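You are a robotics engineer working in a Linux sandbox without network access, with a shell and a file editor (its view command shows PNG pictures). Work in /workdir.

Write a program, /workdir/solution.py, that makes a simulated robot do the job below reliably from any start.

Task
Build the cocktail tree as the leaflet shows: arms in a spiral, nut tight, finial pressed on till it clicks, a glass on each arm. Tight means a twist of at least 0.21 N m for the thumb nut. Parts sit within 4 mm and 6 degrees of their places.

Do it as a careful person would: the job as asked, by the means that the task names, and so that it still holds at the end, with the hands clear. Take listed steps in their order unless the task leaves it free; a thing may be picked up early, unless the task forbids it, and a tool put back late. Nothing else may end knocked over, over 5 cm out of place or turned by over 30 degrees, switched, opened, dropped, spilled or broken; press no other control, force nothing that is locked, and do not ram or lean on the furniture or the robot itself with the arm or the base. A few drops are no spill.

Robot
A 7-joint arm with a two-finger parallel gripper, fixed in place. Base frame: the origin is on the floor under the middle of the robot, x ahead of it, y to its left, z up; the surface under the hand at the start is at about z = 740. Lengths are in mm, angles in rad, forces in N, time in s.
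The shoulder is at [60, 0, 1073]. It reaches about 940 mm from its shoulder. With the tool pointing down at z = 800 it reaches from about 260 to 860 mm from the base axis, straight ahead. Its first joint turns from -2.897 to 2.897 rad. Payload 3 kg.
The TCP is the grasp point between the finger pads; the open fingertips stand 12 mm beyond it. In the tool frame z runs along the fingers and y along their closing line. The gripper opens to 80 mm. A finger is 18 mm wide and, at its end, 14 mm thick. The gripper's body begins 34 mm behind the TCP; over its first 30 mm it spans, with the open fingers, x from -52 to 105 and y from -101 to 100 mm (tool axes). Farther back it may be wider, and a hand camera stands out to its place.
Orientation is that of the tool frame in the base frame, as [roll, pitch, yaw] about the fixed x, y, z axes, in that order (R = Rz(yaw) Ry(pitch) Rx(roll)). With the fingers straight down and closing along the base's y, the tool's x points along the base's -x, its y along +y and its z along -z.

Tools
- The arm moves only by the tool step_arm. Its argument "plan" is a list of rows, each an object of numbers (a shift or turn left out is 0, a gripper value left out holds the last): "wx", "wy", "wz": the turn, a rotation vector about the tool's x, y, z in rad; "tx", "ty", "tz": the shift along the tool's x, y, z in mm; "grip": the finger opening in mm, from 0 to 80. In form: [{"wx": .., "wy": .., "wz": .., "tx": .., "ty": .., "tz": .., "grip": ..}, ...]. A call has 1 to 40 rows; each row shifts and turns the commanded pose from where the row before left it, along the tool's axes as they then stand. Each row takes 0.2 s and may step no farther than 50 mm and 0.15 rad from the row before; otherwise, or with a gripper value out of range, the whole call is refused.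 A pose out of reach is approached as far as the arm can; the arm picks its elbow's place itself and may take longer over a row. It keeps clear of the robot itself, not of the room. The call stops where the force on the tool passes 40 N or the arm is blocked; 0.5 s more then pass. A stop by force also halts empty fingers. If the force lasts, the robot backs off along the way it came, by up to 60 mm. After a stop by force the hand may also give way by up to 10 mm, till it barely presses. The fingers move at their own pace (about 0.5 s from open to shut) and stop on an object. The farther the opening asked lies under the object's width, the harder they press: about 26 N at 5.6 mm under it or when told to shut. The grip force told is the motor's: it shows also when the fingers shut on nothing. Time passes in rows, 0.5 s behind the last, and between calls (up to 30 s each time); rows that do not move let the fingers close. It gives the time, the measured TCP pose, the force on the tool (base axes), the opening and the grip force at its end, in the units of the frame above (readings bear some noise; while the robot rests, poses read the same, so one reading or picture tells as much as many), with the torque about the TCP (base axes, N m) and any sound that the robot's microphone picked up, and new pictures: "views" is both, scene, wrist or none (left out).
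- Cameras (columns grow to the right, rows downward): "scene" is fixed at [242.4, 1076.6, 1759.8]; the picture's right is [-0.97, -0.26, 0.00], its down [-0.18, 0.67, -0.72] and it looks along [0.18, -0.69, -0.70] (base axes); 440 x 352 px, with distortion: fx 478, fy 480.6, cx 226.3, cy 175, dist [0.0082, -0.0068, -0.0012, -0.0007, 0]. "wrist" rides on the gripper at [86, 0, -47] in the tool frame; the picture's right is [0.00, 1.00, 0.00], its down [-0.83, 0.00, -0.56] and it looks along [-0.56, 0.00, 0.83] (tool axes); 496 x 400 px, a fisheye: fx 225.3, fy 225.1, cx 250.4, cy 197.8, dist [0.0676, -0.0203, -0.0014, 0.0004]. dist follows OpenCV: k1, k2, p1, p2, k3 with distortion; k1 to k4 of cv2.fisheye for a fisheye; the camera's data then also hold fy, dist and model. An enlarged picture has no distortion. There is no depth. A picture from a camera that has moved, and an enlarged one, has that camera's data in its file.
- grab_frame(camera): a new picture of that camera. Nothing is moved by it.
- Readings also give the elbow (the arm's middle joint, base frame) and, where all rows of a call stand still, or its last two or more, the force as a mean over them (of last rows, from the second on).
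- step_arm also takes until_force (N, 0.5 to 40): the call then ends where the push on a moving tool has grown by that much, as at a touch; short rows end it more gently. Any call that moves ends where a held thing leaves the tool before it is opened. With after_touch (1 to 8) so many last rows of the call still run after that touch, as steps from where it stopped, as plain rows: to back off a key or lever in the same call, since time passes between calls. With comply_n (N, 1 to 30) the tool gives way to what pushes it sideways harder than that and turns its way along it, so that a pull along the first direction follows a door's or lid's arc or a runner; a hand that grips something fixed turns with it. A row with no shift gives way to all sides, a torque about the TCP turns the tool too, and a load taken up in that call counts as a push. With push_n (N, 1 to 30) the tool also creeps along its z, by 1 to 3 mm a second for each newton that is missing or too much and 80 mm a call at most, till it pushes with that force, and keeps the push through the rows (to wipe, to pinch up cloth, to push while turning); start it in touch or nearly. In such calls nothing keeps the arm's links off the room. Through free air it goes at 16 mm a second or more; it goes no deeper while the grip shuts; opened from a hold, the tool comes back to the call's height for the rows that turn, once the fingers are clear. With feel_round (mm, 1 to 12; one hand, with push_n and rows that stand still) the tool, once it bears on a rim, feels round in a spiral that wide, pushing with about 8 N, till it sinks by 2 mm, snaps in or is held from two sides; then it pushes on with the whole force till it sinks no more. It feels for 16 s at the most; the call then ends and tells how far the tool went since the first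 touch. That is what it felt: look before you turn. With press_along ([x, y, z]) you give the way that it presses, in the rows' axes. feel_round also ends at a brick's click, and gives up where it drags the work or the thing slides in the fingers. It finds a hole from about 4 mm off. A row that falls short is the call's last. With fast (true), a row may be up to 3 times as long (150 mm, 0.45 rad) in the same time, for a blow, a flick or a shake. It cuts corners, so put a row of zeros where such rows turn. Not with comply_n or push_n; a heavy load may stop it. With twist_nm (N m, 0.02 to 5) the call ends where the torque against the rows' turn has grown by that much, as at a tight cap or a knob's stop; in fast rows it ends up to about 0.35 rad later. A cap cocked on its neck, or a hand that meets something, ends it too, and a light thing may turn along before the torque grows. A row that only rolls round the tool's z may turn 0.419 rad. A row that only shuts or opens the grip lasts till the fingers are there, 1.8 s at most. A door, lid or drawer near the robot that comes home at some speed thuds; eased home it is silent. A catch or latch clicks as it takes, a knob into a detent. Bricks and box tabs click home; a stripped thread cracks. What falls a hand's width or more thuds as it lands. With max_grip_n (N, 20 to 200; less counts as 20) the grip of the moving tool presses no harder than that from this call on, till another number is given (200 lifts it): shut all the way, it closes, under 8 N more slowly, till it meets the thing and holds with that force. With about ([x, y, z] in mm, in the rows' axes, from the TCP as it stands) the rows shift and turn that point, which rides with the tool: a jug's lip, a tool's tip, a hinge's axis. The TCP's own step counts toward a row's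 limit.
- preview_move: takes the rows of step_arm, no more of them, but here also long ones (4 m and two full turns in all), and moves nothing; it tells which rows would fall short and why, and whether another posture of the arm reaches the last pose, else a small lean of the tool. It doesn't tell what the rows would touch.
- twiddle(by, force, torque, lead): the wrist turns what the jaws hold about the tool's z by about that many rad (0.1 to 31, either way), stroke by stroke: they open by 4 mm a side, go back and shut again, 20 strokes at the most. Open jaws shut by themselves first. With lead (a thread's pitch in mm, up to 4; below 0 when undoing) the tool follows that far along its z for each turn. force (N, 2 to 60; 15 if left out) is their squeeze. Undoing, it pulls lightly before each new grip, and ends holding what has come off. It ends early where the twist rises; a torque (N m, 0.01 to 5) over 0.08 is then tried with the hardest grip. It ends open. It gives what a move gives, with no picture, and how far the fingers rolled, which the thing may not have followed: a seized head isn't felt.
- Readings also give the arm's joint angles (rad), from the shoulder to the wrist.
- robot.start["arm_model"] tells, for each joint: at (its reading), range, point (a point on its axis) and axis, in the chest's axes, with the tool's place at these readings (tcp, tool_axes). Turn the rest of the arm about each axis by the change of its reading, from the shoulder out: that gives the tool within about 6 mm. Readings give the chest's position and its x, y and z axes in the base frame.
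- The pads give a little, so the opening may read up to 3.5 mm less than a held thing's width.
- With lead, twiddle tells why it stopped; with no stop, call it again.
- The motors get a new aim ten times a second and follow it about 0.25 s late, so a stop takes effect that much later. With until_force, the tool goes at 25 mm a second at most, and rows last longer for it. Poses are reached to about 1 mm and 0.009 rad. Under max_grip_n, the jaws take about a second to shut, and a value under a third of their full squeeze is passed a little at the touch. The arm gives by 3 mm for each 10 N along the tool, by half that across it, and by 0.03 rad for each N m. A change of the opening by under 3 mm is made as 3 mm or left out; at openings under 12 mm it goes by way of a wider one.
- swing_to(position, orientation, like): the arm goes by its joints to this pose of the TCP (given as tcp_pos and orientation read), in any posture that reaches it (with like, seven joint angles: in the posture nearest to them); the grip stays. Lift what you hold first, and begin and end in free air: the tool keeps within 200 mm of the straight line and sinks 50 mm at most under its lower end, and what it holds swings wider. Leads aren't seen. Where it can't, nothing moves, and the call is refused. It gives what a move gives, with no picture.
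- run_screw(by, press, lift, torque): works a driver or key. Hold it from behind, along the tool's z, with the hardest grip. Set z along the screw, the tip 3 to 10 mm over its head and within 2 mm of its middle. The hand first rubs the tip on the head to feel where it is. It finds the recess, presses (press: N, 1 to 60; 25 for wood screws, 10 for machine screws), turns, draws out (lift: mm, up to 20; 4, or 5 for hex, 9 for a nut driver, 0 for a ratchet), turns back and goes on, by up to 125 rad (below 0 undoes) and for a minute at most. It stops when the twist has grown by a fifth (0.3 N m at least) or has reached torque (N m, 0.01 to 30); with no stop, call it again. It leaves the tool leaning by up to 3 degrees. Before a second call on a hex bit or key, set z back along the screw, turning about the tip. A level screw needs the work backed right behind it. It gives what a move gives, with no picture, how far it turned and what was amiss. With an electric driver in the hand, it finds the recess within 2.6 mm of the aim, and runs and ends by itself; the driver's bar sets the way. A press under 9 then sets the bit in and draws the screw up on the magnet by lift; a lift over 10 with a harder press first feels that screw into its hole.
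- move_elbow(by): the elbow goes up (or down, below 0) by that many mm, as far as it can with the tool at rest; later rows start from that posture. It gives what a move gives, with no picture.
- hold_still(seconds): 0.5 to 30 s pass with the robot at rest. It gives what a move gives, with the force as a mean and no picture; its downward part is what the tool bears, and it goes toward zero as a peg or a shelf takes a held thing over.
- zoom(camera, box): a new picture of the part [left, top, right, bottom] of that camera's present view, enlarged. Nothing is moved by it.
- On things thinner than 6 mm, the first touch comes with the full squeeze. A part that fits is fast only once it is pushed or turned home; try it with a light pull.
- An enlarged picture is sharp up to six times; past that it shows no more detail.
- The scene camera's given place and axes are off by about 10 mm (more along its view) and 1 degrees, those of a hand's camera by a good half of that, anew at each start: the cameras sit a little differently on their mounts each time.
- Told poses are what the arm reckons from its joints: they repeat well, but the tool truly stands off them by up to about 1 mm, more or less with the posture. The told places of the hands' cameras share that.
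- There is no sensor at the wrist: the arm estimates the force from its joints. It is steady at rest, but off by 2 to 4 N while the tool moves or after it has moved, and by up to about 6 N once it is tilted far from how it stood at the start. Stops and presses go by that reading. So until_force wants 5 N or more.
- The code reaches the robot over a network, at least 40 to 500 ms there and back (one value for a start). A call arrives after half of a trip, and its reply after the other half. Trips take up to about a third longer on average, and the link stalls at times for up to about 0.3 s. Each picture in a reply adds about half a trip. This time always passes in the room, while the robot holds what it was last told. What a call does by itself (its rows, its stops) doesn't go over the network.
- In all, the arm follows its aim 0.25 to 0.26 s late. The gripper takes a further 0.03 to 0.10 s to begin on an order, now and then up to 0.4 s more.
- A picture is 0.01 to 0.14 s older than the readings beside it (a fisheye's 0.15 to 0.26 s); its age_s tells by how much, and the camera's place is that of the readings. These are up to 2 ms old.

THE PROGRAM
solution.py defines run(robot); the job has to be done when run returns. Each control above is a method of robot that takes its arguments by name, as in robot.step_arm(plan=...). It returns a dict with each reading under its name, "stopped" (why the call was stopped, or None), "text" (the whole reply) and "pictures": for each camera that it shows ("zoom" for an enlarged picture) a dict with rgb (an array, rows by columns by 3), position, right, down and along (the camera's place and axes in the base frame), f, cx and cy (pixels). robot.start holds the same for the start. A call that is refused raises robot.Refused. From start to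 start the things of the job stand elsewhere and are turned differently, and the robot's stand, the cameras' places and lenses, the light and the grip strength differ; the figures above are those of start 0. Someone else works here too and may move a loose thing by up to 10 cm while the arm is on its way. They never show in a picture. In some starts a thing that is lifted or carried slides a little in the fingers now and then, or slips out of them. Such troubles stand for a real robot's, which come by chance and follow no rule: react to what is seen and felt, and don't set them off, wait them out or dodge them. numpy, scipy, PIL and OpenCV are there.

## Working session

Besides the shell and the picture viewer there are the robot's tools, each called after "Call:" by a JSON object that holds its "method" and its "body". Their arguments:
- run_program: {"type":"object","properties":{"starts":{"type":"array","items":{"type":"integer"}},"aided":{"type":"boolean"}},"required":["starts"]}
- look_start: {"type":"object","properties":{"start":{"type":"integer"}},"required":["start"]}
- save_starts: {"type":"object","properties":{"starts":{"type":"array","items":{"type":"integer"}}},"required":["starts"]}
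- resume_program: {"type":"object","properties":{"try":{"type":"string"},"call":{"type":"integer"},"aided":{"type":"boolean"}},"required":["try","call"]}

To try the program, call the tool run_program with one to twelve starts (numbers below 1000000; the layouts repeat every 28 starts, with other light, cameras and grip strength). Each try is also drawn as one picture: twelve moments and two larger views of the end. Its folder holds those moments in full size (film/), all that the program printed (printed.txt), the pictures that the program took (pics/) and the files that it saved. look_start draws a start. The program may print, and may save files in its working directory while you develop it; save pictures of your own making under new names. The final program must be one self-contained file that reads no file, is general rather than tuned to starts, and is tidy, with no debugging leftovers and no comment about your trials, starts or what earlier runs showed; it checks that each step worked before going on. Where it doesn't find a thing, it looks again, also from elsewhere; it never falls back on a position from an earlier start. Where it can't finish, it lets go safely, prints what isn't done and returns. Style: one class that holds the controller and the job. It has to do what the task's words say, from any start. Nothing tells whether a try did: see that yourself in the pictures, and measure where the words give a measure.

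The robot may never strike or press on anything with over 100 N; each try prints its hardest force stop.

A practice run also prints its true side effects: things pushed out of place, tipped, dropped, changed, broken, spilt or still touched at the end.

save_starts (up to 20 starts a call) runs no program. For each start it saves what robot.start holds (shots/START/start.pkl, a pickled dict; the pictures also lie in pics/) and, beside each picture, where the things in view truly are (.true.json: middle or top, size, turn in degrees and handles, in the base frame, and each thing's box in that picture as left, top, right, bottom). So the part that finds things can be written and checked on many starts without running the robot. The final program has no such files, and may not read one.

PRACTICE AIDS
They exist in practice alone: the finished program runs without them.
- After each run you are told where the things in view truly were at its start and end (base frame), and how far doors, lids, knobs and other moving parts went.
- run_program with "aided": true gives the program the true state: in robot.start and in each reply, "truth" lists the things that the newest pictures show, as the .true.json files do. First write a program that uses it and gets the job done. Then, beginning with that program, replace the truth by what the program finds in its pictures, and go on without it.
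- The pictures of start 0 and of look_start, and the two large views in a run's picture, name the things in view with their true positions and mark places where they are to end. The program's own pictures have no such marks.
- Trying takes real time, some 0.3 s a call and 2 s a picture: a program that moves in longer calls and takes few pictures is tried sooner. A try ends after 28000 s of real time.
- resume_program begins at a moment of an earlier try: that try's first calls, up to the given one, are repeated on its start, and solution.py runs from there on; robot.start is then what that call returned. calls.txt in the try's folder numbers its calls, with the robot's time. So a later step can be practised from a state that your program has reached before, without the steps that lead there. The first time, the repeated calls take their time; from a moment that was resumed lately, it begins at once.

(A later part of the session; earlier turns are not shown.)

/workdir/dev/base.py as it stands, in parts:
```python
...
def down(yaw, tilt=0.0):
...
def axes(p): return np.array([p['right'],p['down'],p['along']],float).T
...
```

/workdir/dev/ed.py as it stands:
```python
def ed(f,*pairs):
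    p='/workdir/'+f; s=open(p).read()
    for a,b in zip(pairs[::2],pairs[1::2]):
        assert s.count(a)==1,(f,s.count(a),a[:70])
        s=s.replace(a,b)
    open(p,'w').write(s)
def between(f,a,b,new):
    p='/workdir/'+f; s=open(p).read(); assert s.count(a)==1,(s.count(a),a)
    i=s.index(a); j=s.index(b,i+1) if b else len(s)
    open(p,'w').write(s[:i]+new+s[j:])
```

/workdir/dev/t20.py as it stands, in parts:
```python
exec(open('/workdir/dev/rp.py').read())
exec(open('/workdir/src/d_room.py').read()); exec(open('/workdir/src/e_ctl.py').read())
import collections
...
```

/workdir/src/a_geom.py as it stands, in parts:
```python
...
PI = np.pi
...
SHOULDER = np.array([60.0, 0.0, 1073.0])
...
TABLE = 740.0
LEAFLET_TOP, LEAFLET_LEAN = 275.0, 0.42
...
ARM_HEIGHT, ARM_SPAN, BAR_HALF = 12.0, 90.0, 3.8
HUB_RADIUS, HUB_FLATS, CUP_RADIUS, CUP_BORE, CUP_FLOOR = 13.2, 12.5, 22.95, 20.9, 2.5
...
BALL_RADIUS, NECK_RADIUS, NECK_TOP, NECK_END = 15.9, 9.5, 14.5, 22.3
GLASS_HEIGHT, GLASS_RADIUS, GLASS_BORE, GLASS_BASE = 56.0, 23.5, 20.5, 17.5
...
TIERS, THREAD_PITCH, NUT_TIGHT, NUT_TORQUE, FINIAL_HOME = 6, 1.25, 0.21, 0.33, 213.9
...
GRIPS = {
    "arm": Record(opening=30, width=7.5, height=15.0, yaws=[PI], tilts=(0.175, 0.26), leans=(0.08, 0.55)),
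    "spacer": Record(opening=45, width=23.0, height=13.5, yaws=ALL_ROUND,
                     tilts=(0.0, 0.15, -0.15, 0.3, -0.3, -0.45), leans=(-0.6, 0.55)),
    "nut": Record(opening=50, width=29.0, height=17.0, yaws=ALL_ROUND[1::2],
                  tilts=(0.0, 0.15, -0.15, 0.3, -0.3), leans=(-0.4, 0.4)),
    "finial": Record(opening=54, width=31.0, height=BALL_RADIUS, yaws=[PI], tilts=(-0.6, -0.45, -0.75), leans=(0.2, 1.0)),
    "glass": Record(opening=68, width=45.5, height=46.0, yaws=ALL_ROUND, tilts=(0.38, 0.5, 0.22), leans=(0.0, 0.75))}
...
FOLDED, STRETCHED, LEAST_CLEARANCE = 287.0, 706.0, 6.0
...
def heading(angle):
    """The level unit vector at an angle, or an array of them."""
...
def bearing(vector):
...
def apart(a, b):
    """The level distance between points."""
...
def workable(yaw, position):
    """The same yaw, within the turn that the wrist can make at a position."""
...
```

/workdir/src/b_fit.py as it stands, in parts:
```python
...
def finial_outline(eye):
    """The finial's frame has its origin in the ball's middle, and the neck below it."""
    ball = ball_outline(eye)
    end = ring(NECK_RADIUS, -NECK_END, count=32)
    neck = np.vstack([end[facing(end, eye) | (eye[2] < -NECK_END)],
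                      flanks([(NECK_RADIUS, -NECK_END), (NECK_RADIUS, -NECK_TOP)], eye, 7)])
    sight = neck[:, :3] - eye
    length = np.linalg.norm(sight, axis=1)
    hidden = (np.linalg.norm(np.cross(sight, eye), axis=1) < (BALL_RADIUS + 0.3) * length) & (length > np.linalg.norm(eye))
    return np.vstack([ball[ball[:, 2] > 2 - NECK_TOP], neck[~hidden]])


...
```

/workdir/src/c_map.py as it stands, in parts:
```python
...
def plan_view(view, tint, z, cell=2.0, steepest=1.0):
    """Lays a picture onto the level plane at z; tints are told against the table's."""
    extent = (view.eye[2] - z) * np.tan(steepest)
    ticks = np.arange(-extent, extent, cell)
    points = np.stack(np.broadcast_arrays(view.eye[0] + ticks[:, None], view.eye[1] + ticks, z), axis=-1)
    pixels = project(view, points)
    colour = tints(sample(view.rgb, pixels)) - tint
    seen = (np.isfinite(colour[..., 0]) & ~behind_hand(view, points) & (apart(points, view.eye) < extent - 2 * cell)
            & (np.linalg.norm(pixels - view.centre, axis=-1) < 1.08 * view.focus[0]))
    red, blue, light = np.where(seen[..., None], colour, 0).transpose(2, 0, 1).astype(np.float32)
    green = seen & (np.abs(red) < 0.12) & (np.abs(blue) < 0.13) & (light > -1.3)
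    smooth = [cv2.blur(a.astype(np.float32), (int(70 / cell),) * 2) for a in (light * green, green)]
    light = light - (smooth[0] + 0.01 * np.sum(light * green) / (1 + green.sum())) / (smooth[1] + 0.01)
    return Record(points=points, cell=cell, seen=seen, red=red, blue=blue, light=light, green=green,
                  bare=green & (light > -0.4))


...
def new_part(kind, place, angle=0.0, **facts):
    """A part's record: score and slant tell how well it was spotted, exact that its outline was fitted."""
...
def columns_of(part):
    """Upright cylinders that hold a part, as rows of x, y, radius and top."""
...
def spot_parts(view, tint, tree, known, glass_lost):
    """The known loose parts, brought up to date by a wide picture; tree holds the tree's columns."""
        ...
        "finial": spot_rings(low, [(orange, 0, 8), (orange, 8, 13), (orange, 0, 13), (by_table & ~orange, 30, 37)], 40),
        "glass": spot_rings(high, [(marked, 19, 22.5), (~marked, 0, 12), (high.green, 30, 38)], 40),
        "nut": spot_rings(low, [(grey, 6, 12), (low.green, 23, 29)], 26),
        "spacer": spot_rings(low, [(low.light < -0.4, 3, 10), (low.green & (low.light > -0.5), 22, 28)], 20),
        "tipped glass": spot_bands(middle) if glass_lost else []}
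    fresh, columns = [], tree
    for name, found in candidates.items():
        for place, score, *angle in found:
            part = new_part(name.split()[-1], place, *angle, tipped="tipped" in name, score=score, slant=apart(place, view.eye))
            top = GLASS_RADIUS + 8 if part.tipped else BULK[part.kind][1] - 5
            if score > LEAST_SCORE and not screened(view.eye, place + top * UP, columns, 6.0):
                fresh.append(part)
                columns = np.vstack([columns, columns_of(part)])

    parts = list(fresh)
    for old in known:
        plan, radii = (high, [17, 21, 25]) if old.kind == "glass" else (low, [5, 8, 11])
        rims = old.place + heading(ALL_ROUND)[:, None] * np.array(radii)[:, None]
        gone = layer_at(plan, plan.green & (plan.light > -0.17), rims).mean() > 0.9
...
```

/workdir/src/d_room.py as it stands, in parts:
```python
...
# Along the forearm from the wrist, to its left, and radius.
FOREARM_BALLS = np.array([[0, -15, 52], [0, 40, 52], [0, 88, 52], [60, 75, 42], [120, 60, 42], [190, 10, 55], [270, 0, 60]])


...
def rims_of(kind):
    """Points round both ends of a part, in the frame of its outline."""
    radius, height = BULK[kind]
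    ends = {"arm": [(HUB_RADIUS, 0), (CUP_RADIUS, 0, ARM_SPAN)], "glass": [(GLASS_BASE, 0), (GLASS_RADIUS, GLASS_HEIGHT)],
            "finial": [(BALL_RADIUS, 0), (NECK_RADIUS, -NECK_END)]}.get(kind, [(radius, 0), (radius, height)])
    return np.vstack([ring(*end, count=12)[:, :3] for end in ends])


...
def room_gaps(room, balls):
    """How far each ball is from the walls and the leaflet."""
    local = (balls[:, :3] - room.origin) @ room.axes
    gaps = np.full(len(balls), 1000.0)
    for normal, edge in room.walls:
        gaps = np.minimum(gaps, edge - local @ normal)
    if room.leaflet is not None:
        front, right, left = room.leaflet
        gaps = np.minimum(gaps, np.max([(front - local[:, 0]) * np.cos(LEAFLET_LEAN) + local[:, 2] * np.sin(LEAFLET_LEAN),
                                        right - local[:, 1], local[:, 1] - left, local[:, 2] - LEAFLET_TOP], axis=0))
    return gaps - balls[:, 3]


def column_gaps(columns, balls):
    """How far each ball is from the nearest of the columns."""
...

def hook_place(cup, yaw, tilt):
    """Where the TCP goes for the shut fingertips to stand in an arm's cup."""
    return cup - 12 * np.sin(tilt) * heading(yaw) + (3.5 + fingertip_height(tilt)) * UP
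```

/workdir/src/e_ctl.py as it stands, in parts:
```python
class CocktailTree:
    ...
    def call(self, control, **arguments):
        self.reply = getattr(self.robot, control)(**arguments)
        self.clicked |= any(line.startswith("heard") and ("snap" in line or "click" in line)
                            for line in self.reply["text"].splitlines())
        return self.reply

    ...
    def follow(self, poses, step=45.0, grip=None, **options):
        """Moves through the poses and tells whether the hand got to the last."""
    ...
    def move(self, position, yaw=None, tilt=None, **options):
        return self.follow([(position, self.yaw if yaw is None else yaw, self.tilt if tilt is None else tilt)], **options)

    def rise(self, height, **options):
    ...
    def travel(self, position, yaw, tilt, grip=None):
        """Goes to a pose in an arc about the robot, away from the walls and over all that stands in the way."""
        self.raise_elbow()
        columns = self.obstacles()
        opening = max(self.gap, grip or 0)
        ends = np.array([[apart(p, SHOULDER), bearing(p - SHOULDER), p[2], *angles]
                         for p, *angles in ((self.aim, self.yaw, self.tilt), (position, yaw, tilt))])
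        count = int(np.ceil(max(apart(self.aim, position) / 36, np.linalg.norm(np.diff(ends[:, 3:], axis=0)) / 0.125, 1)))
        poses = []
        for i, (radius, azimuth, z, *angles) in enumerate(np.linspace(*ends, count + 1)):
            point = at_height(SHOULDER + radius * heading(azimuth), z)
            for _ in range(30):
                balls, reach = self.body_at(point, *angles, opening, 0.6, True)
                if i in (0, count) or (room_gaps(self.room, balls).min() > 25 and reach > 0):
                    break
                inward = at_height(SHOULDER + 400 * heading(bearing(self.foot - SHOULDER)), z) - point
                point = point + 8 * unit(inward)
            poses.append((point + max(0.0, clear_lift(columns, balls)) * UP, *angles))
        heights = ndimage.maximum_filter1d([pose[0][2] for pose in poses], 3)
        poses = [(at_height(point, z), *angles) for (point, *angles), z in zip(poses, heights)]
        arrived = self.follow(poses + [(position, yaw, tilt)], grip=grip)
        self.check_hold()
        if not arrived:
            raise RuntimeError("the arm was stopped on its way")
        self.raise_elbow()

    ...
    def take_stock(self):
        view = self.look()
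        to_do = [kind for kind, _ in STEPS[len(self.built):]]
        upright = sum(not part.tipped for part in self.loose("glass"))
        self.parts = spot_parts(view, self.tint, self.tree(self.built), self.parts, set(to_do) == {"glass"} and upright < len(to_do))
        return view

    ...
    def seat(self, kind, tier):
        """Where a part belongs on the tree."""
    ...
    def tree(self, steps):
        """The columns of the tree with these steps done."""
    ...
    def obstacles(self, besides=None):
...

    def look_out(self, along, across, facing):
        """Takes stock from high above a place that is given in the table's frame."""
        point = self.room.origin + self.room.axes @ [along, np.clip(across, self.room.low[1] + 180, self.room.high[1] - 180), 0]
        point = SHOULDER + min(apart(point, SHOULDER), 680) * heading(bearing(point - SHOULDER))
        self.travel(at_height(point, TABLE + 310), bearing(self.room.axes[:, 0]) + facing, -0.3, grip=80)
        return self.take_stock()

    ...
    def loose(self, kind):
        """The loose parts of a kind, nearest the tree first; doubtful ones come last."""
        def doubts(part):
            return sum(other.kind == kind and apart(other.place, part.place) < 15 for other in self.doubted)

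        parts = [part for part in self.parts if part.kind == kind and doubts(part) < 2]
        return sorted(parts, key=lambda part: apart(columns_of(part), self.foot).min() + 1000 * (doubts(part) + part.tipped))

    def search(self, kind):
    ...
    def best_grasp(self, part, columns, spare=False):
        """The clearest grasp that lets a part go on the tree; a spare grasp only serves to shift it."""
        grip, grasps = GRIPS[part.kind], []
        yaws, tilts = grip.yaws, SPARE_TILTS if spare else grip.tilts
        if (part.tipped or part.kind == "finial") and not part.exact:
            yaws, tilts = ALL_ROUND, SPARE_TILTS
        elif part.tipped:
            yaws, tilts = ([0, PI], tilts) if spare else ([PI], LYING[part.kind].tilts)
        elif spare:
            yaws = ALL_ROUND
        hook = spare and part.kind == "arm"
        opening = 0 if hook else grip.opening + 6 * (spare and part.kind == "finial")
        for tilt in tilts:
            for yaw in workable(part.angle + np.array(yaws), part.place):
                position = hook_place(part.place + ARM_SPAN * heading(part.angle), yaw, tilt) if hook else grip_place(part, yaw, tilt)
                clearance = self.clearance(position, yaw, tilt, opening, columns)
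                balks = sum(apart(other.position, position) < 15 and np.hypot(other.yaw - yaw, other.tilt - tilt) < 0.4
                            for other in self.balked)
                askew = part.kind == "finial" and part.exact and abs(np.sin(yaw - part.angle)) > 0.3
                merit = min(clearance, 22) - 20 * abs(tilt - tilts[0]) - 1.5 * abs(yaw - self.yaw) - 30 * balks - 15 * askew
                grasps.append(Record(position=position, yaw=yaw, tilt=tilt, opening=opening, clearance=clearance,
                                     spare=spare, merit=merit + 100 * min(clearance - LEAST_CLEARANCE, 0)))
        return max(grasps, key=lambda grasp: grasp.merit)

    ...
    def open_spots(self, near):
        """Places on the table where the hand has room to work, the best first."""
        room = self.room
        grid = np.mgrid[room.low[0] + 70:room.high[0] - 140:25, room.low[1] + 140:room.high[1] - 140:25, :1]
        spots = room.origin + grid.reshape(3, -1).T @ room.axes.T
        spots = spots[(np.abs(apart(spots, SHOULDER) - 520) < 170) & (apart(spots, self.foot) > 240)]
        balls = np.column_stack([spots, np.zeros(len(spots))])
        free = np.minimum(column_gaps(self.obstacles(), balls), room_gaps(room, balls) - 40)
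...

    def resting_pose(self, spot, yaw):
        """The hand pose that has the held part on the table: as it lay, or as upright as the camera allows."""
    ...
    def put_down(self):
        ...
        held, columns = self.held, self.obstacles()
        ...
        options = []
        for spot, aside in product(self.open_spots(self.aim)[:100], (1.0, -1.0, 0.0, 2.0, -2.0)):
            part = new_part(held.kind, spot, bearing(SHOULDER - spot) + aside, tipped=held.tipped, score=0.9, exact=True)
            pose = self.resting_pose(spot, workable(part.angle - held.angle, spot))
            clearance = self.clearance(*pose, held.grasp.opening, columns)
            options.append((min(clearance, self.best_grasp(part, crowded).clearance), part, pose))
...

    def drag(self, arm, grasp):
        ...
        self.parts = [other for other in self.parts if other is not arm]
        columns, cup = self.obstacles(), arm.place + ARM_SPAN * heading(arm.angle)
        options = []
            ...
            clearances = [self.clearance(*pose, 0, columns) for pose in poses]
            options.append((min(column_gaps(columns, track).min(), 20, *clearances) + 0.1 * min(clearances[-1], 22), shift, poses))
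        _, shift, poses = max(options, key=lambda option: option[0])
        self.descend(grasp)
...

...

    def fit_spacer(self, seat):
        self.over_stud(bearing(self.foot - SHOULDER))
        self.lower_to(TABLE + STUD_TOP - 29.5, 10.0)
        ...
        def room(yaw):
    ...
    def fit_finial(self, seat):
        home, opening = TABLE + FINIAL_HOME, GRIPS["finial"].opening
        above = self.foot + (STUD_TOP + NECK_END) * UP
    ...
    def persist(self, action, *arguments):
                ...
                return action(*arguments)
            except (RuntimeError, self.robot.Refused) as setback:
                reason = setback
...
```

```bash
cd /workdir && python3 - <<'E'
import sys; sys.path.insert(0,'dev')
from ed import *
ed('src/a_geom.py','''yaws=[PI], tilts=(-0.6, -0.45, -0.75), leans=(0.2, 1.0)),''','''yaws=[PI],
                     tilts=(-0.6, -0.45, -0.75), leans=(0.2, 1.0)),''')
ed('src/b_fit.py','''    hidden = (np.linalg.norm(np.cross(sight, eye), axis=1) < (BALL_RADIUS + 0.3) * length) & (length > np.linalg.norm(eye))
''','''    in_line = np.linalg.norm(np.cross(sight, eye), axis=1) < (BALL_RADIUS + 0.3) * length
    hidden = in_line & (length > np.linalg.norm(eye))
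''')
ed('src/c_map.py','''light=light, green=green,
                  bare=green & (light > -0.4))''','''light=light, green=green)''',
'''            part = new_part(name.split()[-1], place, *angle, tipped="tipped" in name, score=score, slant=apart(place, view.eye))
''','''            part = new_part(name.split()[-1], place, *angle, tipped="tipped" in name,
                            score=score, slant=apart(place, view.eye))
''')
ed('src/d_room.py','''[60, 75, 42], [120, 60, 42], [190, 10, 55], [270, 0, 60]])''','''[60, 75, 42],
                          [120, 60, 42], [190, 10, 55], [270, 0, 60]])''',
'''    ends = {"arm": [(HUB_RADIUS, 0), (CUP_RADIUS, 0, ARM_SPAN)], "glass": [(GLASS_BASE, 0), (GLASS_RADIUS, GLASS_HEIGHT)],
''','''    ends = {"arm": [(HUB_RADIUS, 0), (CUP_RADIUS, 0, ARM_SPAN)],
            "glass": [(GLASS_BASE, 0), (GLASS_RADIUS, GLASS_HEIGHT)],
''',
'''        gaps = np.minimum(gaps, np.max([(front - local[:, 0]) * np.cos(LEAFLET_LEAN) + local[:, 2] * np.sin(LEAFLET_LEAN),
                                        right - local[:, 1], local[:, 1] - left, local[:, 2] - LEAFLET_TOP], axis=0))
''','''        x, y, z = local.T
        before = (front - x) * np.cos(LEAFLET_LEAN) + z * np.sin(LEAFLET_LEAN)
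        gaps = np.minimum(gaps, np.max([before, right - y, y - left, z - LEAFLET_TOP], axis=0))
''',
'''def hook_place(cup, yaw, tilt):''','''def cup_of(arm):
    return arm.place + ARM_SPAN * heading(arm.angle)


def hook_place(cup, yaw, tilt):''')
ed('src/e_ctl.py',
'''        self.clicked |= any(line.startswith("heard") and ("snap" in line or "click" in line)
                            for line in self.reply["text"].splitlines())''',
'''        self.clicked |= any(note.startswith("heard") and ("snap" in note or "click" in note)
                            for note in self.reply["text"].splitlines())''',
'''        return self.follow([(position, self.yaw if yaw is None else yaw, self.tilt if tilt is None else tilt)], **options)
''','''        pose = position, self.yaw if yaw is None else yaw, self.tilt if tilt is None else tilt
        return self.follow([pose], **options)
''',
'''        count = int(np.ceil(max(apart(self.aim, position) / 36, np.linalg.norm(np.diff(ends[:, 3:], axis=0)) / 0.125, 1)))
''','''        swing = np.hypot(yaw - self.yaw, tilt - self.tilt)
        count = int(np.ceil(max(apart(self.aim, position) / 36, swing / 0.125, 1)))
''',
'''        self.parts = spot_parts(view, self.tint, self.tree(self.built), self.parts, set(to_do) == {"glass"} and upright < len(to_do))
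''','''        glass_lost = set(to_do) == {"glass"} and upright < len(to_do)
        self.parts = spot_parts(view, self.tint, self.tree(self.built), self.parts, glass_lost)
''',
'''    def look_out(self, along, across, facing):''','''    def look_out(self, along, across, yaw):''',
'''        point = self.room.origin + self.room.axes @ [along, np.clip(across, self.room.low[1] + 180, self.room.high[1] - 180), 0]
''','''        room = self.room
        point = room.origin + room.axes @ [along, np.clip(across, room.low[1] + 180, room.high[1] - 180), 0]
''',
'bearing(self.room.axes[:, 0]) + facing, -0.3','bearing(room.axes[:, 0]) + yaw, -0.3',
'''        return sorted(parts, key=lambda part: apart(columns_of(part), self.foot).min() + 1000 * (doubts(part) + part.tipped))
''','''        return sorted(parts, key=lambda part: (doubts(part) + part.tipped, apart(columns_of(part), self.foot).min()))
''',
'''hook_place(part.place + ARM_SPAN * heading(part.angle), yaw, tilt) if hook''','''hook_place(cup_of(part), yaw, tilt) if hook''',
'''                merit = min(clearance, 22) - 20 * abs(tilt - tilts[0]) - 1.5 * abs(yaw - self.yaw) - 30 * balks - 15 * askew
                grasps.append(Record(position=position, yaw=yaw, tilt=tilt, opening=opening, clearance=clearance,
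                                     spare=spare, merit=merit + 100 * min(clearance - LEAST_CLEARANCE, 0)))
''','''                merit = min(clearance, 22) + 100 * min(clearance - LEAST_CLEARANCE, 0)
                merit -= 20 * abs(tilt - tilts[0]) + 1.5 * abs(yaw - self.yaw) + 30 * balks + 15 * askew
                grasps.append(Record(position=position, yaw=yaw, tilt=tilt, opening=opening,
                                     clearance=clearance, spare=spare, merit=merit))
''',
'''            part = new_part(held.kind, spot, bearing(SHOULDER - spot) + aside, tipped=held.tipped, score=0.9, exact=True)
            pose = self.resting_pose(spot, workable(part.angle - held.angle, spot))
''','''            angle = bearing(SHOULDER - spot) + aside
            part = new_part(held.kind, spot, angle, tipped=held.tipped, score=0.9, exact=True)
            pose = self.resting_pose(spot, workable(angle - held.angle, spot))
''',
'''self.obstacles(), arm.place + ARM_SPAN * heading(arm.angle)''','''self.obstacles(), cup_of(arm)''',
'''            options.append((min(column_gaps(columns, track).min(), 20, *clearances) + 0.1 * min(clearances[-1], 22), shift, poses))
''','''            merit = min(column_gaps(columns, track).min(), 20, *clearances) + 0.1 * min(clearances[-1], 22)
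            options.append((merit, shift, poses))
''',
'''    def fit_spacer(self, seat):
        self.over_stud''','''    def fit_spacer(self, _seat):
        """Threads the spacer on the pole as far as the stud lets the hand go, and lets it slide home."""
        self.over_stud''',
'''        home, opening = TABLE + FINIAL_HOME, GRIPS["finial"].opening''','''        """Sets the finial's neck on the stud, feeling about if it catches, and presses it down."""
        home, opening = seat.place[2] + BALL_RADIUS, GRIPS["finial"].opening''',
'''except (RuntimeError, self.robot.Refused) as setback:''','''except (RuntimeError, ValueError, self.robot.Refused) as setback:''')
E
python3 dev/mk.py final; python3 dev/lint.py; grep -n "#" solution.py | cut -c1-130
```

```text
unused top ['run']
unused methods ['__init__', 'fit_arm', 'fit_spacer', 'fit_nut', 'fit_finial', 'fit_glass']
unused attrs set()
unused fields []
unused local fit_spacer {'_seat'}
undefined self set()
1662 lines
26:# The kit. Heights on the tree are given above the table.
39:# Parts on their side: the angle from upright, the point of their axis by which they are
40:# taken, that point's height above the table, and the hand's tilts at which they are righted.
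47:# How parts are held: the jaws' opening, the part's width, the TCP's height above the table,
48:# the yaws from the part's own direction and the tilts at which it is taken for the tree,
49:# and the range of tilts at which the hand can set it on the tree.
64:# Seeing: the least score of a spotted part, the least share of a found outline, and the
65:# places (along, across, facing) about the foot from which the table is looked over.
72:# ---------------------------------------------------------------- geometry
118:# ------------------------------------------------------------------ camera
180:# ---------------------------------------------------------------- outlines
181:# An outline gives the edges of a part that an eye sees, as rows of a point and
182:# the edge's direction there. All is in the part's frame: z up from its foot.
304:# ------------------------------------------------------------ edge fitting
501:# ------------------------------------------------------- the table from above
707:# --------------------------------------------------------------- clearance
708:# A body is a cloud of balls in the tool frame, as rows of x, y, z and radius.
722:# Along the forearm from the wrist, to its left, and radius.
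844:    # ---------------------------------------------------------------- motion
999:    # ---------------------------------------------------------------- seeing
1051:    # -------------------------------------------------- the tree and the table
1159:    # ---------------------------------------------------------- taking parts
1375:    # -------------------------------------------------------- building the tree
1600:    # ---------------------------------------------------------------- the job
```

```bash
cd /workdir && grep -ho "heard[^']*" runs/023_*/log.txt runs/022_*/log.txt | sort | uniq -c; grep -h "heard" runs/023_*/log.txt | grep -v snap | cut -c1-70 | head -12; python3 - <<'E'
import sys; sys.path.insert(0,'dev')
from ed import *
ed('src/e_ctl.py','''"""Threads the spacer on the pole as far as the stud lets the hand go, and lets it slide home."""''','''"""Threads the spacer on until the stud is close under the hand's body, and lets it slide down the pole."""''')
E
python3 dev/mk.py final; python3 dev/lint.py | tail -2; cp solution.py dev/final_a.py
```

```text
     11 heard: snap
     21 heard: thud
81 t193 set_grip<release<let_go p[507.7, -25.4, 910.9] F[-0.8, 1.1, 0.
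122 t264 set_grip<release<let_go p[508.2, -25.5, 909.4] F[-0.1, 1.4, -
160 t335 travel<bring_camera<over_stud p[353.1, -78.4, 833.5] F[0.3, 2
77 t146 set_grip<release<let_go p[428.3, 343.1, 910.7] F[0.3, 1.7, 0.2
118 t210 set_grip<release<let_go p[427.4, 343.4, 911.4] F[0.5, 0.1, 0.
59 t111 set_grip<release<let_go p[377.5, 442.4, 910.9] F[-1.7, 0.5, -0
106 t177 set_grip<release<let_go p[376.5, 440.0, 909.8] F[1.3, 1.1, 0.
74 t134 set_grip<release<let_go p[478.5, 10.2, 909.9] F[0.5, 2.8, 4.0]
116 t188 set_grip<release<let_go p[476.2, 10.4, 910.4] F[-1.0, 2.0, 3.
124 t220 set_grip<release<let_go p[577.9, -24.7, 911.7] F[1.1, 0.7, 0.
74 t133 set_grip<release<let_go p[477.1, 341.6, 909.8] F[-0.3, -0.4, 1
59 t115 set_grip<release<let_go p[377.7, 392.2, 910.7] F[1.3, 1.0, 1.0
undefined self set()
1662 lines
```

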